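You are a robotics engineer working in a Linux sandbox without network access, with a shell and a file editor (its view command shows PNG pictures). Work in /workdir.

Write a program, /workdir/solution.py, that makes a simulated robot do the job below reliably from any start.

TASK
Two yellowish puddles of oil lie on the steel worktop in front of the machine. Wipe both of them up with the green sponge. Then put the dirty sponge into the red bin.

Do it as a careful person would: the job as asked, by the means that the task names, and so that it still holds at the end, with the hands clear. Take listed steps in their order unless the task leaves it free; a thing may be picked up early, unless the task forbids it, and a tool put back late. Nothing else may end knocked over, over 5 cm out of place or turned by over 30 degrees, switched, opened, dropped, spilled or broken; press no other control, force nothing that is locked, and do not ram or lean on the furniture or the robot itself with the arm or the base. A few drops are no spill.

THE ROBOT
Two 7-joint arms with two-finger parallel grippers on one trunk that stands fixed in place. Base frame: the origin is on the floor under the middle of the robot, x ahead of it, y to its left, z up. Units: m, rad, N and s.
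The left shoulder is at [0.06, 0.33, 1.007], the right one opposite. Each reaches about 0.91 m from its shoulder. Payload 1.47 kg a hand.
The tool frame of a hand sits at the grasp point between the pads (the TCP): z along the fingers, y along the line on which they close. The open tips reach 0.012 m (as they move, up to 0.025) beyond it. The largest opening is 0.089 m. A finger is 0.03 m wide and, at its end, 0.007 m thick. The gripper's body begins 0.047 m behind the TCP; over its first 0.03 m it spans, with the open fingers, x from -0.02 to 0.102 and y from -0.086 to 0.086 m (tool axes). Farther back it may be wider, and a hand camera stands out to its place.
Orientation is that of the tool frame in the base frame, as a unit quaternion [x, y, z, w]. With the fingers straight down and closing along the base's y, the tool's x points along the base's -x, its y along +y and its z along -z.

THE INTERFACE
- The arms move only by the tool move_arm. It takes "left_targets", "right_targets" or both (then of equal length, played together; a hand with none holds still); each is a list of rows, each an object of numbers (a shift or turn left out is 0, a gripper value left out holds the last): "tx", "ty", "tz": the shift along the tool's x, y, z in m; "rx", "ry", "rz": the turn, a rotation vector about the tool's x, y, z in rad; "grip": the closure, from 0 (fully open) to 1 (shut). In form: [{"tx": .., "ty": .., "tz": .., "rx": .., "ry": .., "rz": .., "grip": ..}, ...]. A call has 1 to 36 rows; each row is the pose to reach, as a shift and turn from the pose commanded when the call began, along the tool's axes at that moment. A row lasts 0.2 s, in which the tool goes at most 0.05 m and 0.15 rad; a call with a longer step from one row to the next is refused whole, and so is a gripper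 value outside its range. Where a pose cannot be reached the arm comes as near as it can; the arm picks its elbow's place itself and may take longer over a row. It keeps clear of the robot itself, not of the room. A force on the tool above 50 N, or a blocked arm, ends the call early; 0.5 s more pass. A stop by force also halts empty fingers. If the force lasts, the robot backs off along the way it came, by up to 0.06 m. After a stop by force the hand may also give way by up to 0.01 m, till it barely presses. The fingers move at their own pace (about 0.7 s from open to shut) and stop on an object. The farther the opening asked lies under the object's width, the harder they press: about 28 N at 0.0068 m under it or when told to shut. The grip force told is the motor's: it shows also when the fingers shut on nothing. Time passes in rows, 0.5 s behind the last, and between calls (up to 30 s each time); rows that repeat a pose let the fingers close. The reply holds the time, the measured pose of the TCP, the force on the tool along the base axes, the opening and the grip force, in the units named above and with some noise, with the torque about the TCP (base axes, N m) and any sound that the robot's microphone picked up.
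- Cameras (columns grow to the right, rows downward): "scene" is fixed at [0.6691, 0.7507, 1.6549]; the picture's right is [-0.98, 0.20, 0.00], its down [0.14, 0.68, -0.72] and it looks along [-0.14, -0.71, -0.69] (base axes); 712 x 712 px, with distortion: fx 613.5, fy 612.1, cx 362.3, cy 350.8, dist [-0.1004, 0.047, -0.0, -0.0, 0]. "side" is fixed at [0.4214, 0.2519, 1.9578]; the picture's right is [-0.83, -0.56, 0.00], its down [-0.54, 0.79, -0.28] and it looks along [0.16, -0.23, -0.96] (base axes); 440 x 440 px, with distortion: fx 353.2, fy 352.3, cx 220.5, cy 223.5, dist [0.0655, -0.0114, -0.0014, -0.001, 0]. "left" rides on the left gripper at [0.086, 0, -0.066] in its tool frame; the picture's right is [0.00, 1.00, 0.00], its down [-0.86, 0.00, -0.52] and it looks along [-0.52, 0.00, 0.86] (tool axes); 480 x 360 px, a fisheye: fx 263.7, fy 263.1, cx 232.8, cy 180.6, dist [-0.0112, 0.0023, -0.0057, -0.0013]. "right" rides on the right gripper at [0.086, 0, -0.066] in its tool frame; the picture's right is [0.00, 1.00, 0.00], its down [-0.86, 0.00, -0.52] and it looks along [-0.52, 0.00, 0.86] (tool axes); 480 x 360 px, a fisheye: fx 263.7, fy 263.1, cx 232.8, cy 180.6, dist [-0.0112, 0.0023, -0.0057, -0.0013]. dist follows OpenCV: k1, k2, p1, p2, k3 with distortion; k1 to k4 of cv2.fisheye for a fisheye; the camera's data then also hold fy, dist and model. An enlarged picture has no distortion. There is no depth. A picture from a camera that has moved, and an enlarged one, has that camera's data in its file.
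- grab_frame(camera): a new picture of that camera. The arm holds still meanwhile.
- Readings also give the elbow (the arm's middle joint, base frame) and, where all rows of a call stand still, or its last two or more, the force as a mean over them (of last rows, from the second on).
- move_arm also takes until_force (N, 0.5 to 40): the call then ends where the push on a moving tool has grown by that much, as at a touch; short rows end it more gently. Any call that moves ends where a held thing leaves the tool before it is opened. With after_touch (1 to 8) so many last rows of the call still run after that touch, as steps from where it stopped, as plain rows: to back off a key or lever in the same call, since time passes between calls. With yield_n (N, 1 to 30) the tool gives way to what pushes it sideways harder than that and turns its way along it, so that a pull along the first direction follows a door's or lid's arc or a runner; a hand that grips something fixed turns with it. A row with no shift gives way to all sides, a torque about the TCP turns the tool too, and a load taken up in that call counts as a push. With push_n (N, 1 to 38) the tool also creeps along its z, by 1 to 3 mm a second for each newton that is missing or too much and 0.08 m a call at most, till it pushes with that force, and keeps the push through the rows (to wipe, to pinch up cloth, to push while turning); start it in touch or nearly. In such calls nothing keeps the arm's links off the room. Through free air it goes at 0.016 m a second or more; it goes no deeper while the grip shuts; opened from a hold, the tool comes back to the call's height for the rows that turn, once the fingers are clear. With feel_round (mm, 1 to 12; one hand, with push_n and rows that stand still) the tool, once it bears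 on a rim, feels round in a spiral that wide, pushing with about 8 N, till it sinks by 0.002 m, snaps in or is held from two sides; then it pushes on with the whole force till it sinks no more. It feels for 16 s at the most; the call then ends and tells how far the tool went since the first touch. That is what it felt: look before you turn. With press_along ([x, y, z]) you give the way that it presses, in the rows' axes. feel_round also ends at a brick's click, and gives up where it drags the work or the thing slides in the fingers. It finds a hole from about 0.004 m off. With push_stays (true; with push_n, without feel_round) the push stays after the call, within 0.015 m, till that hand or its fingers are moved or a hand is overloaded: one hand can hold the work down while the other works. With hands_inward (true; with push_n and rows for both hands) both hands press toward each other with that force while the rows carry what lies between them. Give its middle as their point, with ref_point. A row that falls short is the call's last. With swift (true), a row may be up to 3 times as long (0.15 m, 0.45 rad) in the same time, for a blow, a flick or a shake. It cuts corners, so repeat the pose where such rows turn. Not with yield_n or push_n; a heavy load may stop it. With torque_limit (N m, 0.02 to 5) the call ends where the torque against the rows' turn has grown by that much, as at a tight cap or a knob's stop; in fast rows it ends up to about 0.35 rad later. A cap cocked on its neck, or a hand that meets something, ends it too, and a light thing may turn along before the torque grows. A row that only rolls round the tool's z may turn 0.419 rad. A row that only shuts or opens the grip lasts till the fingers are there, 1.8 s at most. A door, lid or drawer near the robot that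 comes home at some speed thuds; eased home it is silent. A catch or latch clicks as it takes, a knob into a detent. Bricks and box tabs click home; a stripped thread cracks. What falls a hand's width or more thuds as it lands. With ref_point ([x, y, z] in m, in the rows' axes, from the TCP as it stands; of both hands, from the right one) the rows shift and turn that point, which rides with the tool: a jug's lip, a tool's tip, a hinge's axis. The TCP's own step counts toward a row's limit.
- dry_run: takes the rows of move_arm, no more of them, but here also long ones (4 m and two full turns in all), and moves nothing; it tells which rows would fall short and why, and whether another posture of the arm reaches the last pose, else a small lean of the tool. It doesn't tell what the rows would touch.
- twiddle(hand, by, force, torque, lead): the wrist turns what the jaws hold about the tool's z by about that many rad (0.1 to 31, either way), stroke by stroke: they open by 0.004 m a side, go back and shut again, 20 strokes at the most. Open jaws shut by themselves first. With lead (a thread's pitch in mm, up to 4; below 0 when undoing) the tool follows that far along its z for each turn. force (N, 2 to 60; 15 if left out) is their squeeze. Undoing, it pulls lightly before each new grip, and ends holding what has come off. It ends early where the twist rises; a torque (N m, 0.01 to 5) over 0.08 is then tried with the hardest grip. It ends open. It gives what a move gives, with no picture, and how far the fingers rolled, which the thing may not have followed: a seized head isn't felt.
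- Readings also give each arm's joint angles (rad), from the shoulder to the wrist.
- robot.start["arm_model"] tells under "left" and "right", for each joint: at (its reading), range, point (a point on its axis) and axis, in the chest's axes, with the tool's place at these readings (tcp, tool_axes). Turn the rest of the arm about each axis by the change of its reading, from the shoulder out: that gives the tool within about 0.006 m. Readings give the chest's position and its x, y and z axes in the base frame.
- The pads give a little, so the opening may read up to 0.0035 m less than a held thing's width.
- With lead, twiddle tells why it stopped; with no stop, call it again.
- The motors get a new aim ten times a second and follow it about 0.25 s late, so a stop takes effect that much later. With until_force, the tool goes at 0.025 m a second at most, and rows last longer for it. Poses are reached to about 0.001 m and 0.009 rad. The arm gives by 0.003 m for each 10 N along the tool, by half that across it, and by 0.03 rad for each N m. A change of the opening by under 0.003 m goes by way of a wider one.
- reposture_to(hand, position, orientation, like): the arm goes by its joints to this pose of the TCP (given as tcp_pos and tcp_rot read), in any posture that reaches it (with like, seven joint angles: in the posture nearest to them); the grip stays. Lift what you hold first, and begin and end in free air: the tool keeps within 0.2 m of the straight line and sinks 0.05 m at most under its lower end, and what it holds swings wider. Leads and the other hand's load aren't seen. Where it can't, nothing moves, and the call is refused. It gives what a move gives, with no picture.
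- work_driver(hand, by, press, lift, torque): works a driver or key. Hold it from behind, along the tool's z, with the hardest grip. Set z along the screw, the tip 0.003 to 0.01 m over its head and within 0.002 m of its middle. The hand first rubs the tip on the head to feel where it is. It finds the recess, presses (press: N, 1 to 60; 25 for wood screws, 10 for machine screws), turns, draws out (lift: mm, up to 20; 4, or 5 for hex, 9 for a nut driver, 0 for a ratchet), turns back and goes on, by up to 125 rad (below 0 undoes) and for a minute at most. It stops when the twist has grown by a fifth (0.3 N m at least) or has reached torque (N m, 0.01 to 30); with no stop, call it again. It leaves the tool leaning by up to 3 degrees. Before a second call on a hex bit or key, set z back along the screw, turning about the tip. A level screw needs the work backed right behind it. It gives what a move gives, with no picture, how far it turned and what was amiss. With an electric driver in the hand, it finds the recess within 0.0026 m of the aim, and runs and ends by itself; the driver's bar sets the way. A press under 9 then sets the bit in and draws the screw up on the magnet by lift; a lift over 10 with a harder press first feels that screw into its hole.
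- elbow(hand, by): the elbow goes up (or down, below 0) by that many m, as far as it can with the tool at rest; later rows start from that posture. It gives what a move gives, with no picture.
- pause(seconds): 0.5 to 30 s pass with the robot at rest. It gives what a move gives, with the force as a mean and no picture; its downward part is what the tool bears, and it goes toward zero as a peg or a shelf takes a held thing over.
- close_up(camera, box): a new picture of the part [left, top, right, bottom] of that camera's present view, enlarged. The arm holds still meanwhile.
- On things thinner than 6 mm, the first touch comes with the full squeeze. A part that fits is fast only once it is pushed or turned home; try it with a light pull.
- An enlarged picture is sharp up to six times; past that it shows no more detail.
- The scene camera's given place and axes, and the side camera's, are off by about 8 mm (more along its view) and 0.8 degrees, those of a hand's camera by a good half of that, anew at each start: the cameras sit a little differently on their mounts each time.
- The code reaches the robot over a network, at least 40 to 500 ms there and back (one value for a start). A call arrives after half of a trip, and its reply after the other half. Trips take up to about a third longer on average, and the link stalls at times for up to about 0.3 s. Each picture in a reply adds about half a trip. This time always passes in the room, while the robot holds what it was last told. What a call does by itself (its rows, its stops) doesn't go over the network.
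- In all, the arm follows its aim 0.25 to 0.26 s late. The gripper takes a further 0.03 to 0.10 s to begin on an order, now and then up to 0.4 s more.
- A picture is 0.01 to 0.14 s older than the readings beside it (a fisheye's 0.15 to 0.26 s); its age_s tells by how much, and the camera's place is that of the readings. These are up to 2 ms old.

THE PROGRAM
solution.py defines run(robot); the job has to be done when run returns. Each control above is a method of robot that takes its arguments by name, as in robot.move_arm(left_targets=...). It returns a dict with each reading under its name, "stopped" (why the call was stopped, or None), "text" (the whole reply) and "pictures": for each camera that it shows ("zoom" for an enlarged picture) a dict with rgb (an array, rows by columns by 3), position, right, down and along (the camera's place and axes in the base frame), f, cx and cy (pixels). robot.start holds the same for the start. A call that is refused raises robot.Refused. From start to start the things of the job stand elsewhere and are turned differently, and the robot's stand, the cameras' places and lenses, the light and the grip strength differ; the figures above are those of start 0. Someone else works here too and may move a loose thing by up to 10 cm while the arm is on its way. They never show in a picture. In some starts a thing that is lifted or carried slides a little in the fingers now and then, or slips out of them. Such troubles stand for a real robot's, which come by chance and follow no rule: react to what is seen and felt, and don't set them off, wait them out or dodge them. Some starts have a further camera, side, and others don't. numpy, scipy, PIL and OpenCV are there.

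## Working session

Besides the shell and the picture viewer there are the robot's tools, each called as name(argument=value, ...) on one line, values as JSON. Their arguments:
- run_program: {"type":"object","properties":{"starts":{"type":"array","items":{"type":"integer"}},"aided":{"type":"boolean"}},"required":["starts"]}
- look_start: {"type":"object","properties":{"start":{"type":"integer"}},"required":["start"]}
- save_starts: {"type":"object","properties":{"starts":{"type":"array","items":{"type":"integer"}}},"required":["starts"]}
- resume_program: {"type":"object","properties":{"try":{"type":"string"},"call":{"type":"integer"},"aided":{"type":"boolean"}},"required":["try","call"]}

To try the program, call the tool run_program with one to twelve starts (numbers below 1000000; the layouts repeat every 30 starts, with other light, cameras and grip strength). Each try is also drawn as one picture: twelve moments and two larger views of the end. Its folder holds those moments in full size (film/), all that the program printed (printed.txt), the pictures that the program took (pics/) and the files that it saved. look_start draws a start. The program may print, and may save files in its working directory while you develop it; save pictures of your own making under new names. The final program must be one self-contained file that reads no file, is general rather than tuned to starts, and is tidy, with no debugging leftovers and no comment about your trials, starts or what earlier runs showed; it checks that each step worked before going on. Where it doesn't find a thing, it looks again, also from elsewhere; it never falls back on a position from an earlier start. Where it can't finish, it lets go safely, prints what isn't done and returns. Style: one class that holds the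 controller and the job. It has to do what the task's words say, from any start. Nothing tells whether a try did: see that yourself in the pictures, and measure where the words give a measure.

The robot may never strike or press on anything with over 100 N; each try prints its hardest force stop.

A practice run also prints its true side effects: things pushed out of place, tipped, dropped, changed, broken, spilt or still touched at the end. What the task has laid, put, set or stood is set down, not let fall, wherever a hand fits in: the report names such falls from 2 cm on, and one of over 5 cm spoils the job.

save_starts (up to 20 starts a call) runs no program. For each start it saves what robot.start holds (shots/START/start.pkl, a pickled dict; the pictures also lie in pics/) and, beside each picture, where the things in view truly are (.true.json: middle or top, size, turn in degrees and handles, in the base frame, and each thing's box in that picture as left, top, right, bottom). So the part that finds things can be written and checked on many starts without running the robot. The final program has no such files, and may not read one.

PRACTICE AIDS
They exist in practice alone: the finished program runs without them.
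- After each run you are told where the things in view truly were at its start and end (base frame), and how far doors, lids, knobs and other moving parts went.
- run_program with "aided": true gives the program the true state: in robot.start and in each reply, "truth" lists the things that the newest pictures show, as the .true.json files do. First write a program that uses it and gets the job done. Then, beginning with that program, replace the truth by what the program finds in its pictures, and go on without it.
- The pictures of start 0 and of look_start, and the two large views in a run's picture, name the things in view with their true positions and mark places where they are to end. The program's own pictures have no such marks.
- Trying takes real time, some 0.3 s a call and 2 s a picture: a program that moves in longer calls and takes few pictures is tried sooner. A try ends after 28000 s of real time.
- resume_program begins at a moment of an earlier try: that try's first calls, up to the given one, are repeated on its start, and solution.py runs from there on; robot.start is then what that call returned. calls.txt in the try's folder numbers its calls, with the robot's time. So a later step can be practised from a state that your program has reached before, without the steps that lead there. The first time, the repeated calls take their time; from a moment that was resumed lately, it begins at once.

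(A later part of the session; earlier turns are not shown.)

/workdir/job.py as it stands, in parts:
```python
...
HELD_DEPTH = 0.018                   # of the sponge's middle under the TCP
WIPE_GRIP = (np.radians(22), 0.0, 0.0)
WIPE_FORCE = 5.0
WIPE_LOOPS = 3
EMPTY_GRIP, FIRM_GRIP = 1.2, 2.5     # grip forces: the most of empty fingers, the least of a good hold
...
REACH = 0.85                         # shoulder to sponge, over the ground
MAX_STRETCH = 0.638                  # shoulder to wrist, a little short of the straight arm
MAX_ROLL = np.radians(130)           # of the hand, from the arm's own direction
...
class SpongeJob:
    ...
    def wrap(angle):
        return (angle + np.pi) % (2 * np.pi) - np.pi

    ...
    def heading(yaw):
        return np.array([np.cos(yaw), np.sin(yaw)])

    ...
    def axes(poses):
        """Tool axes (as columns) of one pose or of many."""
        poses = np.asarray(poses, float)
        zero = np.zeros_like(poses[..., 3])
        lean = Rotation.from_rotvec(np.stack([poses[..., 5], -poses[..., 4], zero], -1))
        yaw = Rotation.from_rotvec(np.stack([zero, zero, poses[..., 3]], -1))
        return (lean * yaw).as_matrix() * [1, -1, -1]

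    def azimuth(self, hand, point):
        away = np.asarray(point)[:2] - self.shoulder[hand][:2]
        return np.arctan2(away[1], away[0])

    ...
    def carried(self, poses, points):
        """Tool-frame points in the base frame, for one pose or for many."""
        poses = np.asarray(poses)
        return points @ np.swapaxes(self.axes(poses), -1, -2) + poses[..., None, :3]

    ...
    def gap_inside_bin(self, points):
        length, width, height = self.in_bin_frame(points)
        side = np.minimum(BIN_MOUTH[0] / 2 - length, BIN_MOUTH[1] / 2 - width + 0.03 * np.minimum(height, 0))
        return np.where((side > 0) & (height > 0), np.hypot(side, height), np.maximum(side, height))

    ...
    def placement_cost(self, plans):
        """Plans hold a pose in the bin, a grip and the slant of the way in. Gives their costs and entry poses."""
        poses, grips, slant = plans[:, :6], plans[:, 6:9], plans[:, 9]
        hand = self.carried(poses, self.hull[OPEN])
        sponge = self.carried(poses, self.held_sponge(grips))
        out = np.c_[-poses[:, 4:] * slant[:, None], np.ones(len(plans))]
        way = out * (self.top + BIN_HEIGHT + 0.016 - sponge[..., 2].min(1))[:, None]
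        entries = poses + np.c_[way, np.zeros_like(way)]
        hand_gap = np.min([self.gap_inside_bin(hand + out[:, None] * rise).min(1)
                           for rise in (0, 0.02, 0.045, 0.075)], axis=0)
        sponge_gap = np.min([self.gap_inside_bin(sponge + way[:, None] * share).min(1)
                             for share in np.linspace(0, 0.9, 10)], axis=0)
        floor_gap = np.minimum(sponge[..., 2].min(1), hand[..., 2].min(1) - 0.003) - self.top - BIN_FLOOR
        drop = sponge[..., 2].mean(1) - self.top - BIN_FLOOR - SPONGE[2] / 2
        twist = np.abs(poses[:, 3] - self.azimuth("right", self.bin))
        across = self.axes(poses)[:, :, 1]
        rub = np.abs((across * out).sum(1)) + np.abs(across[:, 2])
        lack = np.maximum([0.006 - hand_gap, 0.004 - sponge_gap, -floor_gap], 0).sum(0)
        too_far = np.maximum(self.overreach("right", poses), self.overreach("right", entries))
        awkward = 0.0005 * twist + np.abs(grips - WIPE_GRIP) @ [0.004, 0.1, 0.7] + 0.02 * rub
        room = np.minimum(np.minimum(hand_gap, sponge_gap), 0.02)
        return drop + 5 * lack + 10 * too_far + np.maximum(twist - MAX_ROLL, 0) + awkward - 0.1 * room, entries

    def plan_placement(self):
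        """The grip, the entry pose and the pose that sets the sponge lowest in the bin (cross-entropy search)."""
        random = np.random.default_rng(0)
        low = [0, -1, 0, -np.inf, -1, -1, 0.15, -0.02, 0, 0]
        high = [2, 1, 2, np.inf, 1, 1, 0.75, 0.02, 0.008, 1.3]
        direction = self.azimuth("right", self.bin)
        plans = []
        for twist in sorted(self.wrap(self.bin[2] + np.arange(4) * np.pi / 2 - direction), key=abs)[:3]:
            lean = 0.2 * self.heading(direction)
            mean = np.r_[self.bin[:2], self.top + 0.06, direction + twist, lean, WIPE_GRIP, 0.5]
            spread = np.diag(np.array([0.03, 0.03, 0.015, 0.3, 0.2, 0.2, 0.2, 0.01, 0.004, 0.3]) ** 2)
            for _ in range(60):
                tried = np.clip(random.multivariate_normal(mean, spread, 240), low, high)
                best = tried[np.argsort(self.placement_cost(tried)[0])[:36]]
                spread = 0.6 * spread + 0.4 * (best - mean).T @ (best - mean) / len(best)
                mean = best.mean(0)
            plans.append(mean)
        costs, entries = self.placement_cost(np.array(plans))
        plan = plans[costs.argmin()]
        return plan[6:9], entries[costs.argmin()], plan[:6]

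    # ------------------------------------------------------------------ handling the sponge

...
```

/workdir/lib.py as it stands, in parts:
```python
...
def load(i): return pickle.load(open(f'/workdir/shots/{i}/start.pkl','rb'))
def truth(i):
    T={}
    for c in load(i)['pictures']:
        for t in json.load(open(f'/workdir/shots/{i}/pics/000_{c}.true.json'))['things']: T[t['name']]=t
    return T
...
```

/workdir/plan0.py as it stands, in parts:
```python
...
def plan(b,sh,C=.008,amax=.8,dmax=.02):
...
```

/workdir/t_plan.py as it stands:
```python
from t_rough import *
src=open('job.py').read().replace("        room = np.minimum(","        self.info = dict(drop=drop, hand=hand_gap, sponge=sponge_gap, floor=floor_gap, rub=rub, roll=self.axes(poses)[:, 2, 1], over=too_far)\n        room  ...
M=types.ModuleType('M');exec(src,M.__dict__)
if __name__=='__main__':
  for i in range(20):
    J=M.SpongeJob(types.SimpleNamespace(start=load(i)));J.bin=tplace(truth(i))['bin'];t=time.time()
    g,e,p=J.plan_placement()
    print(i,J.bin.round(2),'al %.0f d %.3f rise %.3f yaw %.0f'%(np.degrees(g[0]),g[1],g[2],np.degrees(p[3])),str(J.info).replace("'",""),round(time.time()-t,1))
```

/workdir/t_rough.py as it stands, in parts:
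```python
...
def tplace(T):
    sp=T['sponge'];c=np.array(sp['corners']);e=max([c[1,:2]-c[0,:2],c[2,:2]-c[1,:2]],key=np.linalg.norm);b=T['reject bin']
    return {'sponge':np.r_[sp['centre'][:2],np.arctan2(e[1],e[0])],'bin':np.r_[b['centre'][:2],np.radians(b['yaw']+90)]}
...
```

```bash
cd /workdir && cat t_rough.py | head -30; cat > t_plan3.py <<'E'
from t_plan import *
for i in list(range(30))+[56,86,116,146]:
    s=load(i)
    J=M.SpongeJob(types.SimpleNamespace(start=s));T=tplace(truth(i))
    if 'bin' not in T: print(i,'no bin');continue
    J.bin=T['bin'];t=time.time()
    g,e,p=J.plan_placement()
    print(i,J.bin.round(3),'sh',J.shoulder['right'].round(3),'al %.0f d %.3f rise %.3f yaw %.0f lean'%(np.degrees(g[0]),g[1],g[2],np.degrees(p[3])),np.degrees(p[4:]).round(),str(J.info).replace("'",""),round(time.time()-t,1))
E
python3 t_plan3.py
```

```text
from lib import *
import job,time,types
def tplace(T):
    sp=T['sponge'];c=np.array(sp['corners']);e=max([c[1,:2]-c[0,:2],c[2,:2]-c[1,:2]],key=np.linalg.norm);b=T['reject bin']
    return {'sponge':np.r_[sp['centre'][:2],np.arctan2(e[1],e[0])],'bin':np.r_[b['centre'][:2],np.radians(b['yaw']+90)]}
if __name__=='__main__':
  for i in range(20):
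    J=job.SpongeJob(types.SimpleNamespace(start=load(i)));T=tplace(truth(i));line=f'{i:2d}'
    t=time.time()
    for th in J.shape:
        line+=' |'
        for p in J.first_pictures:
            for s in J.sightings(th,p):
                line+=' %s %.0f/%.2f'%(p['camera'][:2],1000*J.apart(s['place'],T[th]),s['score'])
    t1=time.time()-t;t=time.time()
    line+=' | '+' '.join(str(len(J.oil_patches(p,8e-4)))+'/'+str(len(J.oil_patches(p,3e-5))) for p in J.first_pictures)
    print(line,'t %.1f %.1f'%(t1,(time.time()-t)/2))
0 [ 0.756 -0.264  3.927] sh [ 0.06  -0.33   1.007] al 19 d -0.014 rise 0.000 yaw -45 lean [ 13. -13.] {drop: 0.0, hand: 0.006, sponge: 0.005, floor: 0.0, rub: 0.0, roll: -0.0, over: 0.0} 1.6
1 [ 0.831 -0.226  4.712] sh [ 0.06  -0.33   1.007] al 33 d 0.020 rise 0.007 yaw 0 lean [16.  0.] {drop: 0.014, hand: 0.006, sponge: 0.004, floor: 0.0, rub: 0.0, roll: 0.0, over: 0.0} 1.4
2 [ 0.857 -0.267  1.152] sh [ 0.06  -0.33   1.007] al 28 d 0.020 rise 0.008 yaw -13 lean [20. -5.] {drop: 0.023, hand: 0.006, sponge: 0.004, floor: 0.017, rub: 0.0, roll: -0.0, over: 0.0} 1.3
3 [ 0.853 -0.221 -0.14 ] sh [ 0.06  -0.33   1.007] al 24 d -0.010 rise 0.000 yaw 42 lean [24.  9.] {drop: 0.005, hand: 0.006, sponge: 0.004, floor: 0.0, rub: 0.26, roll: 0.17, over: 0.0} 1.4
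4 [ 0.715 -0.317  3.56 ] sh [ 0.06  -0.33   1.007] al 19 d -0.014 rise 0.000 yaw -66 lean [  8. -17.] {drop: 0.0, hand: 0.006, sponge: 0.005, floor: 0.0, rub: 0.0, roll: 0.0, over: 0.0} 1.2
5 [ 0.855 -0.314  2.81 ] sh [ 0.06  -0.33   1.007] al 22 d -0.011 rise 0.000 yaw 32 lean [22.  6.] {drop: 0.004, hand: 0.006, sponge: 0.004, floor: 0.0, rub: 0.188, roll: 0.123, over: 0.0} 1.4
6 [ 0.614 -0.465  1.85 ] sh [ 0.06  -0.33   1.007] al 19 d -0.015 rise 0.000 yaw 16 lean [18.  5.] {drop: 0.0, hand: 0.006, sponge: 0.006, floor: 0.0, rub: 0.0, roll: -0.0, over: 0.0} 1.2
7 [ 0.758 -0.188 -0.279] sh [ 0.06  -0.33   1.007] al 19 d -0.015 rise 0.000 yaw 74 lean [ 5. 18.] {drop: 0.0, hand: 0.006, sponge: 0.006, floor: 0.0, rub: 0.0, roll: -0.0, over: 0.0} 1.4
8 [ 0.824 -0.177  3.316] sh [ 0.06  -0.33   1.007] al 19 d -0.009 rise 0.000 yaw 60 lean [15. 13.] {drop: 0.003, hand: 0.006, sponge: 0.004, floor: 0.0, rub: 0.145, roll: 0.105, over: 0.0} 1.3
9 [ 0.838 -0.269  2.915] sh [ 0.06  -0.33   1.007] al 18 d -0.010 rise 0.000 yaw 37 lean [17.  8.] {drop: 0.002, hand: 0.006, sponge: 0.004, floor: 0.0, rub: 0.101, roll: 0.072, over: 0.0} 1.4
10 [ 0.7   -0.252  0.349] sh [ 0.06  -0.33   1.007] al 19 d -0.015 rise 0.000 yaw -70 lean [  6. -18.] {drop: 0.0, hand: 0.006, sponge: 0.005, floor: 0.0, rub: 0.0, roll: 0.0, over: 0.0} 1.3
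11 [ 0.731 -0.353  0.681] sh [ 0.06  -0.33   1.007] al 19 d -0.014 rise 0.000 yaw -51 lean [ 12. -15.] {drop: 0.0, hand: 0.006, sponge: 0.005, floor: 0.0, rub: 0.0, roll: 0.0, over: 0.0} 1.5
12 [ 0.608 -0.326  1.868] sh [ 0.06  -0.33   1.007] al 19 d -0.014 rise 0.000 yaw 17 lean [18.  6.] {drop: 0.0, hand: 0.006, sponge: 0.005, floor: 0.0, rub: 0.0, roll: -0.0, over: 0.0} 1.3
13 [ 0.71  -0.178  2.635] sh [ 0.06  -0.33   1.007] al 19 d -0.014 rise 0.000 yaw 61 lean [ 9. 17.] {drop: 0.0, hand: 0.006, sponge: 0.005, floor: 0.0, rub: 0.0, roll: 0.0, over: 0.0} 1.5
14 [ 0.653 -0.366  3.927] sh [ 0.06  -0.33   1.007] al 19 d -0.014 rise 0.000 yaw -45 lean [ 13. -13.] {drop: 0.0, hand: 0.006, sponge: 0.005, floor: 0.0, rub: 0.0, roll: -0.0, over: 0.0} 1.3
15 [ 0.611 -0.27   1.309] sh [ 0.06  -0.33   1.007] al 19 d -0.014 rise 0.000 yaw -15 lean [18. -5.] {drop: 0.0, hand: 0.006, sponge: 0.005, floor: 0.0, rub: 0.0, roll: 0.0, over: 0.0} 1.5
16 [ 0.564 -0.451 -1.466] sh [ 0.06  -0.33   1.007] al 19 d -0.015 rise 0.000 yaw 6 lean [19.  2.] {drop: 0.0, hand: 0.006, sponge: 0.006, floor: 0.0, rub: 0.0, roll: 0.0, over: 0.0} 1.3
17 [ 0.563 -0.268  1.885] sh [ 0.06  -0.33   1.007] al 19 d -0.015 rise 0.000 yaw 18 lean [18.  6.] {drop: 0.0, hand: 0.006, sponge: 0.006, floor: 0.0, rub: 0.0, roll: -0.0, over: 0.0} 1.5
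18 [ 0.784 -0.179 -1.274] sh [ 0.06  -0.33   1.007] al 22 d 0.020 rise 0.000 yaw 16 lean [8. 2.] {drop: 0.011, hand: 0.006, sponge: 0.006, floor: 0.0, rub: 0.0, roll: -0.0, over: 0.0} 1.3
19 [ 0.609 -0.258  3.944] sh [ 0.06  -0.33   1.007] al 19 d -0.014 rise 0.000 yaw -44 lean [ 14. -13.] {drop: 0.0, hand: 0.006, sponge: 0.005, floor: 0.0, rub: 0.0, roll: -0.0, over: 0.0} 1.5
20 [ 0.709 -0.302 -0.262] sh [ 0.06  -0.33   1.007] al 19 d -0.014 rise 0.000 yaw 75 lean [ 5. 18.] {drop: 0.0, hand: 0.006, sponge: 0.005, floor: 0.0, rub: 0.0, roll: -0.0, over: 0.0} 1.4
21 [ 0.762 -0.195 -1.536] sh [ 0.06  -0.33   1.007] al 19 d -0.014 rise 0.000 yaw 2 lean [19.  1.] {drop: 0.0, hand: 0.006, sponge: 0.005, floor: 0.0, rub: 0.0, roll: 0.0, over: 0.0} 1.5
22 [ 0.672 -0.445  2.827] sh [ 0.06  -0.33   1.007] al 19 d -0.015 rise 0.000 yaw 72 lean [ 6. 18.] {drop: 0.0, hand: 0.006, sponge: 0.005, floor: 0.0, rub: 0.0, roll: 0.0, over: 0.0} 1.4
23 [ 0.819 -0.245  0.89 ] sh [ 0.06  -0.33   1.007] al 17 d -0.013 rise 0.003 yaw -1 lean [17.  0.] {drop: 0.0, hand: 0.006, sponge: 0.004, floor: 0.0, rub: 0.006, roll: -0.004, over: 0.0} 1.5
24 [ 0.78  -0.285  3.491] sh [ 0.06  -0.33   1.007] al 17 d -0.013 rise 0.003 yaw -31 lean [14. -9.] {drop: 0.0, hand: 0.006, sponge: 0.004, floor: 0.0, rub: 0.0, roll: -0.0, over: 0.0} 1.4
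25 [ 0.853 -0.332  0.419] sh [ 0.06  -0.33   1.007] al 22 d -0.011 rise 0.000 yaw -27 lean [22. -4.] {drop: 0.004, hand: 0.006, sponge: 0.004, floor: 0.0, rub: 0.165, roll: -0.109, over: 0.0} 1.6
26 [ 0.909 -0.272  1.187] sh [ 0.06  -0.33   1.007] al 43 d 0.020 rise 0.008 yaw -14 lean [33. -7.] {drop: 0.042, hand: 0.006, sponge: 0.004, floor: 0.034, rub: 0.045, roll: -0.027, over: 0.0} 1.3
27 [ 0.637 -0.364  0.995] sh [ 0.06  -0.33   1.007] al 19 d -0.014 rise 0.000 yaw -33 lean [ 16. -10.] {drop: 0.0, hand: 0.006, sponge: 0.005, floor: 0.0, rub: 0.0, roll: 0.0, over: 0.0} 1.5
28 [ 0.657 -0.359  1.379] sh [ 0.06  -0.33   1.007] al 19 d -0.015 rise 0.000 yaw -11 lean [19. -4.] {drop: 0.0, hand: 0.006, sponge: 0.006, floor: 0.0, rub: 0.0, roll: -0.0, over: 0.0} 1.4
29 [ 0.634 -0.242 -0.506] sh [ 0.06  -0.33   1.007] al 19 d -0.015 rise 0.000 yaw 61 lean [ 9. 17.] {drop: 0.0, hand: 0.006, sponge: 0.005, floor: 0.0, rub: 0.0, roll: -0.0, over: 0.0} 1.5
56 [ 0.909 -0.272  1.187] sh [ 0.06  -0.33   1.007] al 43 d 0.020 rise 0.008 yaw -15 lean [33. -7.] {drop: 0.042, hand: 0.006, sponge: 0.004, floor: 0.034, rub: 0.045, roll: -0.027, over: 0.0} 1.3
86 [ 0.909 -0.272  1.187] sh [ 0.06  -0.33   1.007] al 43 d 0.020 rise 0.008 yaw -14 lean [33. -7.] {drop: 0.042, hand: 0.006, sponge: 0.004, floor: 0.034, rub: 0.045, roll: -0.027, over: 0.0} 1.5
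116 [ 0.909 -0.272  1.187] sh [ 0.06  -0.33   1.007] al 43 d 0.020 rise 0.008 yaw -14 lean [33. -7.] {drop: 0.043, hand: 0.006, sponge: 0.004, floor: 0.034, rub: 0.044, roll: -0.026, over: 0.0} 1.4
146 [ 0.909 -0.272  1.187] sh [ 0.06  -0.33   1.007] al 43 d 0.020 rise 0.008 yaw -14 lean [33. -7.] {drop: 0.043, hand: 0.006, sponge: 0.004, floor: 0.034, rub: 0.044, roll: -0.026, over: 0.0} 1.5
```

```bash
cd /workdir && cat > t_plan4.py <<'E'
from t_rough import *
import sys
base=open('job.py').read().replace("        room = np.minimum(","        self.info = dict(drop=drop, hand=hand_gap, sponge=sponge_gap, floor=floor_gap, rub=rub, roll=self.axes(poses)[:, 2, 1], over=too_far)\n        room = np.minimum(").replace("        plan = plans[costs.argmin()]\n","        plan = plans[costs.argmin()]\n        self.plan=plan\n        self.info = {k: round(float(v[costs.argmin()]), 3) for k, v in self.info.items()}\n")
def variant(*reps):
    s=base
    for a,b in reps:
        assert a in s,a
        s=s.replace(a,b)
    M=types.ModuleType('M');exec(s,M.__dict__);return M
H="0.75, 0.02, 0.008, 1.3]"
V={'now':[], 'tilt1.0':[(H,"1.0, 0.02, 0.008, 1.3]")],'off.032':[(H,"0.75, 0.032, 0.008, 1.3]")],
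   'both':[(H,"1.05, 0.032, 0.008, 1.3]")],'both+reach':[(H,"1.05, 0.032, 0.008, 1.3]"),("MAX_STRETCH = 0.638","MAX_STRETCH = 0.644")],
   'both1.25':[(H,"1.25, 0.035, 0.008, 1.3]")],
   'reach':[("MAX_STRETCH = 0.638","MAX_STRETCH = 0.644")]}
if __name__=='__main__':
  for name,r in V.items():
    M=variant(*r)
    for i in (26,2,1):
        J=M.SpongeJob(types.SimpleNamespace(start=load(i)));J.bin=tplace(truth(i))['bin']
        g,e,p=J.plan_placement()
        H_=J.hull[M.OPEN];gap=J.gap_inside_bin(J.carried(p,H_))
        print(name,i,'al %.0f d %.3f rise %.3f yaw %.0f lean'%(np.degrees(g[0]),g[1],g[2],np.degrees(p[3])),np.degrees(p[4:]).round(),'slant %.2f'%J.plan[9],str(J.info).replace("'",""),'tight',H_[gap<0.007].round(3).tolist()[:4])
E
python3 t_plan4.py
```

```text
now 26 al 43 d 0.020 rise 0.008 yaw -14 lean [33. -7.] slant 0.35 {drop: 0.042, hand: 0.006, sponge: 0.004, floor: 0.034, rub: 0.045, roll: -0.027, over: 0.0} tight [[-0.06, 0.017, -0.085], [-0.008, 0.074, -0.048], [-0.06, -0.017, -0.085], [-0.021, -0.05, -0.057]]
now 2 al 28 d 0.020 rise 0.008 yaw -13 lean [20. -5.] slant 0.69 {drop: 0.023, hand: 0.006, sponge: 0.004, floor: 0.017, rub: 0.0, roll: -0.0, over: 0.0} tight [[-0.06, 0.017, -0.085], [-0.008, 0.083, -0.064], [-0.06, -0.017, -0.085]]
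now 1 al 33 d 0.020 rise 0.007 yaw 0 lean [16.  0.] slant 0.97 {drop: 0.014, hand: 0.006, sponge: 0.004, floor: 0.0, rub: 0.0, roll: 0.0, over: 0.0} tight [[-0.06, 0.017, -0.085], [-0.008, 0.083, -0.064], [-0.06, -0.017, -0.085]]
tilt1.0 26 al 22 d 0.000 rise 0.008 yaw -6 lean [35. -4.] slant 0.31 {drop: 0.048, hand: 0.006, sponge: 0.004, floor: 0.038, rub: 0.0, roll: 0.0, over: 0.0} tight [[-0.06, 0.017, -0.085], [-0.008, 0.074, -0.048], [-0.06, -0.017, -0.085], [-0.021, -0.05, -0.057]]
tilt1.0 2 al 28 d 0.020 rise 0.008 yaw -13 lean [20. -5.] slant 0.69 {drop: 0.023, hand: 0.006, sponge: 0.004, floor: 0.017, rub: 0.0, roll: -0.0, over: 0.0} tight [[-0.06, 0.017, -0.085], [-0.008, 0.083, -0.064], [-0.06, -0.017, -0.085]]
tilt1.0 1 al 33 d 0.020 rise 0.007 yaw 0 lean [16.  0.] slant 0.97 {drop: 0.014, hand: 0.006, sponge: 0.004, floor: 0.0, rub: 0.0, roll: -0.0, over: 0.0} tight [[-0.06, 0.017, -0.085], [-0.008, 0.083, -0.064], [-0.06, -0.017, -0.085]]
off.032 26 al 22 d 0.000 rise 0.008 yaw -6 lean [35. -4.] slant 0.31 {drop: 0.048, hand: 0.006, sponge: 0.004, floor: 0.038, rub: 0.0, roll: 0.0, over: 0.0} tight [[-0.06, 0.017, -0.085], [-0.008, 0.074, -0.048], [-0.06, -0.017, -0.085], [-0.021, -0.05, -0.057]]
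off.032 2 al 43 d 0.032 rise 0.004 yaw -18 lean [19. -6.] slant 0.79 {drop: 0.018, hand: 0.006, sponge: 0.004, floor: 0.001, rub: 0.0, roll: -0.0, over: 0.0} tight [[-0.06, 0.017, -0.085], [-0.008, 0.083, -0.064], [-0.06, -0.017, -0.085]]
off.032 1 al 30 d 0.032 rise 0.000 yaw 0 lean [13.  0.] slant 1.20 {drop: 0.013, hand: 0.006, sponge: 0.004, floor: 0.0, rub: 0.0, roll: -0.0, over: 0.0} tight [[-0.06, 0.017, -0.085], [-0.008, 0.087, -0.072], [-0.06, -0.017, -0.085]]
both 26 al 60 d 0.032 rise 0.006 yaw -17 lean [32. -8.] slant 0.40 {drop: 0.035, hand: 0.006, sponge: 0.004, floor: 0.014, rub: 0.051, roll: -0.031, over: 0.0} tight [[-0.06, 0.017, -0.085], [-0.008, 0.074, -0.048], [-0.021, -0.05, -0.057], [-0.02, -0.05, -0.047]]
both 2 al 46 d 0.032 rise 0.000 yaw -14 lean [19. -5.] slant 0.79 {drop: 0.019, hand: 0.006, sponge: 0.004, floor: 0.0, rub: 0.001, roll: -0.001, over: 0.0} tight [[-0.06, 0.017, -0.085], [-0.008, 0.083, -0.064], [-0.06, -0.017, -0.085], [-0.022, -0.049, -0.068]]
both 1 al 30 d 0.032 rise 0.000 yaw 0 lean [13.  0.] slant 1.20 {drop: 0.013, hand: 0.006, sponge: 0.004, floor: 0.0, rub: 0.0, roll: 0.0, over: 0.0} tight [[-0.06, 0.017, -0.085], [-0.008, 0.087, -0.072], [-0.06, -0.017, -0.085]]
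both+reach 26 al 22 d 0.000 rise 0.008 yaw -7 lean [33. -4.] slant 0.33 {drop: 0.045, hand: 0.006, sponge: 0.004, floor: 0.037, rub: 0.0, roll: -0.0, over: 0.0} tight [[-0.06, 0.017, -0.085], [-0.008, 0.074, -0.048], [-0.06, -0.017, -0.085], [-0.021, -0.05, -0.057]]
both+reach 2 al 43 d 0.032 rise 0.000 yaw -18 lean [18. -6.] slant 0.87 {drop: 0.018, hand: 0.006, sponge: 0.004, floor: 0.0, rub: 0.001, roll: -0.001, over: 0.0} tight [[-0.06, 0.017, -0.085], [-0.008, 0.083, -0.064], [-0.06, -0.017, -0.085]]
both+reach 1 al 27 d 0.032 rise 0.000 yaw 0 lean [12.  0.] slant 1.29 {drop: 0.012, hand: 0.006, sponge: 0.004, floor: 0.0, rub: 0.0, roll: -0.0, over: 0.0} tight [[-0.06, 0.017, -0.085], [-0.008, 0.087, -0.072], [-0.06, -0.017, -0.085]]
both1.25 26 al 72 d 0.035 rise 0.001 yaw -19 lean [31. -9.] slant 0.43 {drop: 0.034, hand: 0.006, sponge: 0.005, floor: 0.007, rub: 0.057, roll: -0.035, over: 0.0} tight [[-0.06, 0.017, -0.085], [-0.021, 0.05, -0.057], [-0.008, 0.074, -0.048], [-0.021, -0.05, -0.057]]
both1.25 2 al 44 d 0.035 rise 0.000 yaw -17 lean [19. -6.] slant 0.82 {drop: 0.018, hand: 0.006, sponge: 0.004, floor: 0.0, rub: 0.001, roll: -0.001, over: 0.0} tight [[-0.06, 0.017, -0.085], [-0.008, 0.083, -0.064], [-0.06, -0.017, -0.085], [-0.022, -0.049, -0.068]]
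both1.25 1 al 28 d 0.035 rise 0.000 yaw 0 lean [12.  0.] slant 1.25 {drop: 0.012, hand: 0.006, sponge: 0.004, floor: 0.0, rub: 0.0, roll: -0.0, over: 0.0} tight [[-0.06, 0.017, -0.085], [-0.008, 0.087, -0.072], [-0.06, -0.017, -0.085]]
reach 26 al 43 d 0.020 rise 0.008 yaw -18 lean [31. -9.] slant 0.39 {drop: 0.04, hand: 0.006, sponge: 0.004, floor: 0.03, rub: 0.039, roll: -0.024, over: 0.0} tight [[-0.06, 0.017, -0.085], [-0.008, 0.074, -0.048], [-0.06, -0.017, -0.085], [-0.021, -0.05, -0.057]]
reach 2 al 27 d 0.020 rise 0.008 yaw -14 lean [19. -5.] slant 0.75 {drop: 0.021, hand: 0.006, sponge: 0.004, floor: 0.015, rub: 0.001, roll: -0.001, over: 0.0} tight [[-0.06, 0.017, -0.085], [-0.008, 0.083, -0.064], [-0.06, -0.017, -0.085]]
reach 1 al 22 d 0.020 rise 0.008 yaw 0 lean [13.  0.] slant 1.11 {drop: 0.012, hand: 0.006, sponge: 0.004, floor: 0.005, rub: 0.0, roll: 0.0, over: 0.0} tight [[-0.06, 0.017, -0.085], [-0.008, 0.087, -0.072], [-0.06, -0.017, -0.085]]
```

```bash
cd /workdir && grep -n "PLAN" runs/011_start92/log.txt runs/013_start32/log.txt runs/013_start122/log.txt; tail -22 runs/011_start92/log.txt | cut -c1-220; cat > t_plan5.py <<'E'
from t_plan4 import *
L="-1, -1, 0.15, -0.02, 0, 0]"
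C="return drop + 5 * lack"
C2="return 0.6 * drop + 0.6 * np.maximum(floor_gap, 0) + 5 * lack"
S="lean, WIPE_GRIP, 0.5]"
V={
 'tail0':[(L,"-1, -1, 0.0, -0.03, 0, 0]"),(C,C2),(S,"lean, 0.1,-0.02,0.004, 0.5]")],
 'tail-10':[(L,"-1, -1, -0.18, -0.03, 0, 0]"),(C,C2),(S,"lean, 0.0,-0.02,0.004, 0.5]")],
 'tail-20':[(L,"-1, -1, -0.35, -0.03, 0, 0]"),(C,C2),(S,"lean, -0.1,-0.02,0.004, 0.5]")],
 'nose60':[(H,"1.05, 0.03, 0.008, 1.3]"),(C,C2),(S,"lean, 0.8,0.02,0.004, 0.5]")],
 'nose52':[(H,"0.9, 0.03, 0.008, 1.3]"),(C,C2),(S,"lean, 0.8,0.02,0.004, 0.5]")],
}
for name,r in V.items():
    M=variant(*r)
    for i in (26,2,1):
        J=M.SpongeJob(types.SimpleNamespace(start=load(i)));J.bin=tplace(truth(i))['bin']
        g,e,p=J.plan_placement()
        print(name,i,'al %.0f d %.3f rise %.3f yaw %.0f lean'%(np.degrees(g[0]),g[1],g[2],np.degrees(p[3])),np.degrees(p[4:]).round(),'z %.3f'%(p[2]-.82),'slant %.2f'%J.plan[9],str(J.info).replace("'",""))
E
python3 t_plan5.py
```

```text
runs/011_start92/log.txt:54: 109.4 PLAN [0.747 0.02 ] [ 0.847 -0.279  0.892 -0.224  0.363 -0.083] drop 0.028
runs/013_start32/log.txt:54: 115.9 PLAN [0.482 0.02  0.008] [ 0.844 -0.278  0.89  -0.236  0.349 -0.084] drop 0.022
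runs/013_start122/log.txt:54: 121.3 PLAN [0.486 0.02  0.008] [ 0.845 -0.278  0.891 -0.22   0.355 -0.079] drop 0.023
 134.0  move r [0.55, 0.0, 0.918, 0.009, 0.754, 0.001] off [3.0, -2.0, 1.0] 0.01 F [0.2, -1.3, 0.1] w 0.0889 0.1  
 134.0 spot sponge 24 ([0.629, 0.002, 3.144], np.float64(0.89), '')
 135.6  move r [0.607, 0.002, 0.882, 0.0, 0.741, 0.0] off [-2.0, -1.0, -4.0] 0.01 F [0.6, 0.6, -0.9] w 0.0889 0.0  
 138.6  move r [0.611, 0.002, 0.839, 0.0, 0.743, 0.0] off [3.0, -1.0, 16.0] 0.0 F [0.2, 0.5, 0.5] w 0.0889 0.5 ['until_force'] stopped in row 11 (right hand): the force on the tool changed by as much as was asked; the
 139.9  move r [0.608, 0.002, 0.851, 0.006, 0.752, 0.009] off [-1.0, -1.0, -0.0] 0.01 F [0.3, -1.2, 0.1] w 0.0889 0.0  
 141.2  fingers right 0.045 0.0476 6.7 [0.8, 0.5, 2.5] 
 142.6  move r [0.608, 0.003, 0.884, 0.0, 0.741, -0.002] off [-1.0, 1.0, -3.0] 0.01 F [0.1, 0.4, 0.2] w 0.0472 5.4  
 142.6 overlap 0.78 pic 25 
 142.6 PICK right True top 0.8201
 146.4  move r [0.818, -0.272, 1.018, -0.222, 0.366, -0.081] off [2.0, -1.0, 2.0] 0.0 F [1.0, -0.6, -0.6] w 0.0472 5.5  
 146.4 overlap 0.77 pic 26 
 146.4 bin moved False 
 153.5  move r [0.846, -0.277, 0.889, -0.222, 0.368, -0.082] off [-1.0, 2.0, 0.0] 0.0 F [-0.4, 0.0, -1.1] w 0.0472 5.3 ['until_force'] 
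 154.7  fingers right 0.089 0.0883 0.1 [-0.1, 0.0, 0.3] 
 156.2  move r [0.84, -0.276, 0.914, -0.222, 0.367, -0.084] off [-1.0, 0.0, -0.0] 0.0 F [-0.1, -0.8, -1.1] w 0.0883 0.0  
 156.2 ABOVE 0.015 ratio 0.72 pic 29
 158.8  move r [0.816, -0.272, 1.016, -0.22, 0.361, -0.084] off [-0.0, -0.0, 1.0] 0.0 F [0.0, -0.1, 0.3] w 0.0883 0.0  
 160.6  move r [0.774, -0.272, 1.131, 0.078, 0.467, 0.04] off [-1.0, 1.0, -1.0] 0.0 F [-0.1, -0.5, -0.6] w 0.0883 0.1  
 160.6 IN BIN True
 164.0  move r [0.372, -0.395, 1.149, -0.004, 0.004, 0.002] off [2.0, 1.0, -1.0] 0.0 F [1.1, -0.1, 0.3] w 0.0888 0.1  
 167.8  move r [0.602, 0.007, 1.133, 0.556, 0.394, 0.245] off [-3.0, -0.0, 1.0] 0.01 F [-0.2, -0.8, -1.2] w 0.0885 0.0  
 167.8 oil right 31 []
tail0 26 al 0 d -0.030 rise 0.008 yaw -1 lean [39. -1.] z 0.101 slant 0.28 {drop: 0.042, hand: 0.006, sponge: 0.004, floor: 0.015, rub: 0.0, roll: 0.0, over: 0.0}
tail0 2 al 0 d -0.021 rise 0.004 yaw 19 lean [25. 13.] z 0.071 slant 0.50 {drop: 0.022, hand: 0.006, sponge: 0.004, floor: 0.0, rub: 0.094, roll: -0.061, over: 0.0}
tail0 1 al 8 d -0.029 rise 0.000 yaw 0 lean [25.  0.] z 0.059 slant 0.54 {drop: 0.013, hand: 0.006, sponge: 0.008, floor: 0.0, rub: 0.0, roll: -0.0, over: 0.0}
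tail-10 26 al -10 d -0.030 rise 0.008 yaw -2 lean [38. -1.] z 0.098 slant 0.31 {drop: 0.038, hand: 0.006, sponge: 0.004, floor: 0.009, rub: 0.0, roll: -0.0, over: 0.0}
tail-10 2 al -10 d -0.029 rise 0.001 yaw 19 lean [25.  9.] z 0.078 slant 0.44 {drop: 0.026, hand: 0.006, sponge: 0.004, floor: 0.0, rub: 0.001, roll: -0.0, over: 0.0}
tail-10 1 al 8 d -0.029 rise 0.000 yaw 0 lean [27.  0.] z 0.063 slant 0.64 {drop: 0.016, hand: 0.007, sponge: 0.005, floor: 0.001, rub: 0.0, roll: 0.0, over: 0.0}
tail-20 26 al -20 d -0.030 rise 0.008 yaw -4 lean [35. -2.] z 0.095 slant 0.34 {drop: 0.035, hand: 0.006, sponge: 0.004, floor: 0.003, rub: 0.0, roll: 0.0, over: 0.0}
tail-20 2 al -12 d -0.027 rise 0.000 yaw 19 lean [25.  9.] z 0.077 slant 0.49 {drop: 0.026, hand: 0.006, sponge: 0.004, floor: 0.0, rub: 0.001, roll: 0.0, over: 0.0}
tail-20 1 al -4 d -0.030 rise 0.000 yaw -0 lean [25. -0.] z 0.071 slant 0.59 {drop: 0.021, hand: 0.008, sponge: 0.007, floor: 0.0, rub: 0.001, roll: -0.001, over: 0.0}
nose60 26 al 9 d -0.020 rise 0.008 yaw -1 lean [38. -1.] z 0.100 slant 0.27 {drop: 0.047, hand: 0.006, sponge: 0.004, floor: 0.026, rub: 0.0, roll: -0.0, over: 0.0}
nose60 2 al 47 d 0.030 rise 0.000 yaw -11 lean [20. -4.] z 0.070 slant 0.77 {drop: 0.02, hand: 0.006, sponge: 0.004, floor: 0.0, rub: 0.0, roll: -0.0, over: 0.0}
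nose60 1 al 30 d 0.030 rise 0.000 yaw 0 lean [13.  0.] z 0.060 slant 1.19 {drop: 0.014, hand: 0.006, sponge: 0.004, floor: 0.0, rub: 0.0, roll: -0.0, over: 0.0}
nose52 26 al 52 d 0.030 rise 0.008 yaw -19 lean [31. -8.] z 0.090 slant 0.40 {drop: 0.036, hand: 0.006, sponge: 0.005, floor: 0.019, rub: 0.086, roll: -0.052, over: 0.0}
nose52 2 al 47 d 0.030 rise 0.000 yaw -11 lean [20. -4.] z 0.070 slant 0.77 {drop: 0.02, hand: 0.006, sponge: 0.004, floor: 0.0, rub: 0.0, roll: -0.0, over: 0.0}
nose52 1 al 30 d 0.030 rise 0.000 yaw 0 lean [13.  0.] z 0.060 slant 1.19 {drop: 0.014, hand: 0.006, sponge: 0.004, floor: 0.0, rub: 0.0, roll: -0.0, over: 0.0}
```

```bash
cd /workdir && cp job.py job_v4.py && python3 - <<'E'
s=open('job.py').read()
s=s.replace('''WIPE_GRIP = (np.radians(22), 0.0, 0.0)
''','''WIPE_GRIP = (np.radians(22), 0.0, 0.0)
LONG_GRIP = (np.radians(56), 0.029, 0.008)   # the farthest that the sponge can be held out
''')
old=s[s.index('        high = [2, 1, 2'):s.index('            spread = np.diag')]
new='''        high = [2, 1, 2, np.inf, 1, 1, *LONG_GRIP, 1.3]
        direction = self.azimuth("right", self.bin)
        lean = 0.2 * self.heading(direction)
        twists = sorted(self.wrap(self.bin[2] + np.arange(4) * np.pi / 2 - direction), key=abs)
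        plans = []
        for twist, grip in [(twist, WIPE_GRIP) for twist in twists[:3]] + [(twists[0], LONG_GRIP)] * 2:
            mean = np.r_[self.bin[:2], self.top + 0.06, direction + twist, lean, grip, 0.5]
'''
s=s.replace(old,new)
open('job.py','w').write(s)
E
cat > t_plan6.py <<'E'
from t_plan4 import *
from multiprocessing import Pool
M=variant()
def one(a):
    i,k=a
    r=np.random.default_rng(k)
    J=M.SpongeJob(types.SimpleNamespace(start=load(i)));J.bin=tplace(truth(i))['bin']+r.normal(size=3)*[.002,.002,.01]
    t=time.time();g,e,p=J.plan_placement()
    return J.info['drop'],np.degrees(g[0]),g[1],g[2],J.info['hand'],J.info['sponge'],J.info['rub'],time.time()-t
if __name__=='__main__':
  with Pool() as P:
    for i in (26,2,1,18,3,5,25,23,0):
        R=np.array(P.map(one,[(i,k) for k in range(16)]))
        print(i,'drop',(1000*R[:,0]).round().astype(int).tolist(),'\n   tilt',R[:,1].round().astype(int).tolist(),'\n   off',(1000*R[:,2]).round().astype(int).tolist(),'\n   rise',(1000*R[:,3]).round().astype(int).tolist(),'min gaps',R[:,4:6].min(0),'rub',R[:,6].max(),'t',R[:,7].mean().round(1))
E
nproc; OMP_NUM_THREADS=1 OPENBLAS_NUM_THREADS=1 python3 t_plan6.py
```

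```text
2
26 drop [36, 36, 36, 38, 35, 35, 39, 36, 34, 35, 35, 36, 36, 37, 37, 34] 
   tilt [56, 56, 56, 56, 54, 56, 56, 56, 55, 56, 56, 56, 56, 56, 56, 56] 
   off [29, 29, 29, 29, 29, 29, 29, 29, 29, 29, 29, 29, 29, 29, 29, 29] 
   rise [8, 8, 8, 8, 8, 8, 8, 8, 8, 8, 8, 8, 8, 8, 8, 8] min gaps [0.006 0.004] rub 0.072 t 2.4
2 drop [20, 21, 20, 21, 20, 20, 21, 20, 19, 20, 20, 20, 20, 21, 21, 20] 
   tilt [48, 48, 48, 50, 47, 47, 50, 48, 45, 47, 46, 48, 48, 50, 49, 46] 
   off [29, 29, 29, 29, 29, 29, 29, 29, 29, 29, 29, 29, 29, 29, 29, 29] 
   rise [0, 0, 0, 0, 0, 0, 0, 0, 0, 0, 0, 0, 0, 0, 0, 0] min gaps [0.006 0.004] rub 0.0 t 2.4
1 drop [14, 14, 14, 14, 14, 13, 14, 14, 13, 14, 13, 14, 14, 14, 14, 13] 
   tilt [31, 31, 31, 33, 30, 30, 32, 31, 30, 30, 30, 31, 31, 32, 32, 30] 
   off [29, 29, 29, 29, 29, 29, 29, 29, 29, 29, 29, 29, 29, 29, 29, 29] 
   rise [0, 0, 0, 0, 0, 0, 1, 0, 0, 0, 0, 0, 0, 0, 0, 0] min gaps [0.006 0.004] rub 0.0 t 2.4
18 drop [8, 8, 8, 8, 7, 7, 8, 8, 7, 7, 7, 8, 8, 8, 8, 7] 
   tilt [15, 15, 15, 16, 15, 14, 16, 15, 14, 15, 14, 15, 15, 16, 16, 14] 
   off [29, 29, 29, 29, 29, 29, 29, 29, 29, 29, 29, 29, 29, 29, 29, 29] 
   rise [0, 0, 0, 0, 0, 0, 0, 0, 0, 0, 0, 0, 0, 0, 0, 0] min gaps [0.006 0.004] rub 0.0 t 2.4
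3 drop [5, 7, 5, 6, 5, 5, 6, 5, 5, 5, 5, 6, 5, 6, 5, 5] 
   tilt [24, 23, 24, 25, 23, 23, 25, 24, 23, 23, 23, 24, 24, 25, 24, 23] 
   off [-10, 0, -10, -9, -9, -10, -9, -9, -10, -10, -10, -9, -9, -9, -10, -10] 
   rise [0, 0, 0, 0, 0, 0, 0, 0, 0, 0, 0, 0, 0, 0, 0, 0] min gaps [0.006 0.004] rub 0.289 t 2.4
5 drop [4, 4, 4, 5, 4, 4, 5, 4, 3, 4, 4, 4, 4, 5, 4, 4] 
   tilt [22, 22, 22, 23, 22, 22, 23, 22, 21, 22, 22, 22, 22, 23, 23, 21] 
   off [-11, -10, -10, -10, -10, -10, -10, -10, -10, -10, -10, -10, -11, -10, -11, -10] 
   rise [0, 0, 0, 0, 0, 0, 0, 0, 0, 0, 0, 0, 0, 0, 0, 0] min gaps [0.006 0.004] rub 0.245 t 2.4
25 drop [4, 4, 4, 5, 3, 3, 4, 4, 3, 3, 3, 4, 4, 5, 4, 3] 
   tilt [22, 22, 22, 23, 21, 21, 22, 22, 21, 21, 21, 22, 22, 22, 22, 21] 
   off [-11, -10, -11, -10, -11, -10, -11, -10, -10, -10, -10, -10, -11, -11, -11, -10] 
   rise [0, 0, 0, 0, 0, 0, 0, 0, 0, 0, 0, 0, 0, 0, 0, 0] min gaps [0.006 0.004] rub 0.222 t 2.5
23 drop [0, 1, 1, 1, 1, 0, 1, 0, 0, 0, 0, 1, 0, 1, 0, 0] 
   tilt [17, 17, 17, 18, 17, 17, 17, 17, 17, 17, 17, 17, 17, 18, 17, 17] 
   off [-13, -12, -12, -12, -13, -13, -13, -13, -13, -13, -13, -13, -13, -12, -13, -13] 
   rise [3, 1, 2, 1, 2, 3, 2, 2, 3, 3, 3, 2, 3, 1, 3, 3] min gaps [0.006 0.004] rub 0.049 t 2.5
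0 drop [0, 0, 0, 0, 0, 0, 0, 0, 0, 0, 0, 0, 0, 0, 0, 0] 
   tilt [19, 19, 19, 19, 19, 19, 19, 19, 19, 19, 19, 19, 19, 19, 19, 19] 
   off [-14, -14, -15, -14, -15, -15, -15, -14, -15, -14, -14, -15, -15, -14, -14, -15] 
   rise [0, 0, 0, 0, 0, 0, 0, 0, 0, 0, 0, 0, 0, 0, 0, 0] min gaps [0.006 0.005] rub 0.0 t 2.6
```

```bash
cd /workdir && cat job.py dev.py > solution.py
```

```text
(no output)
```

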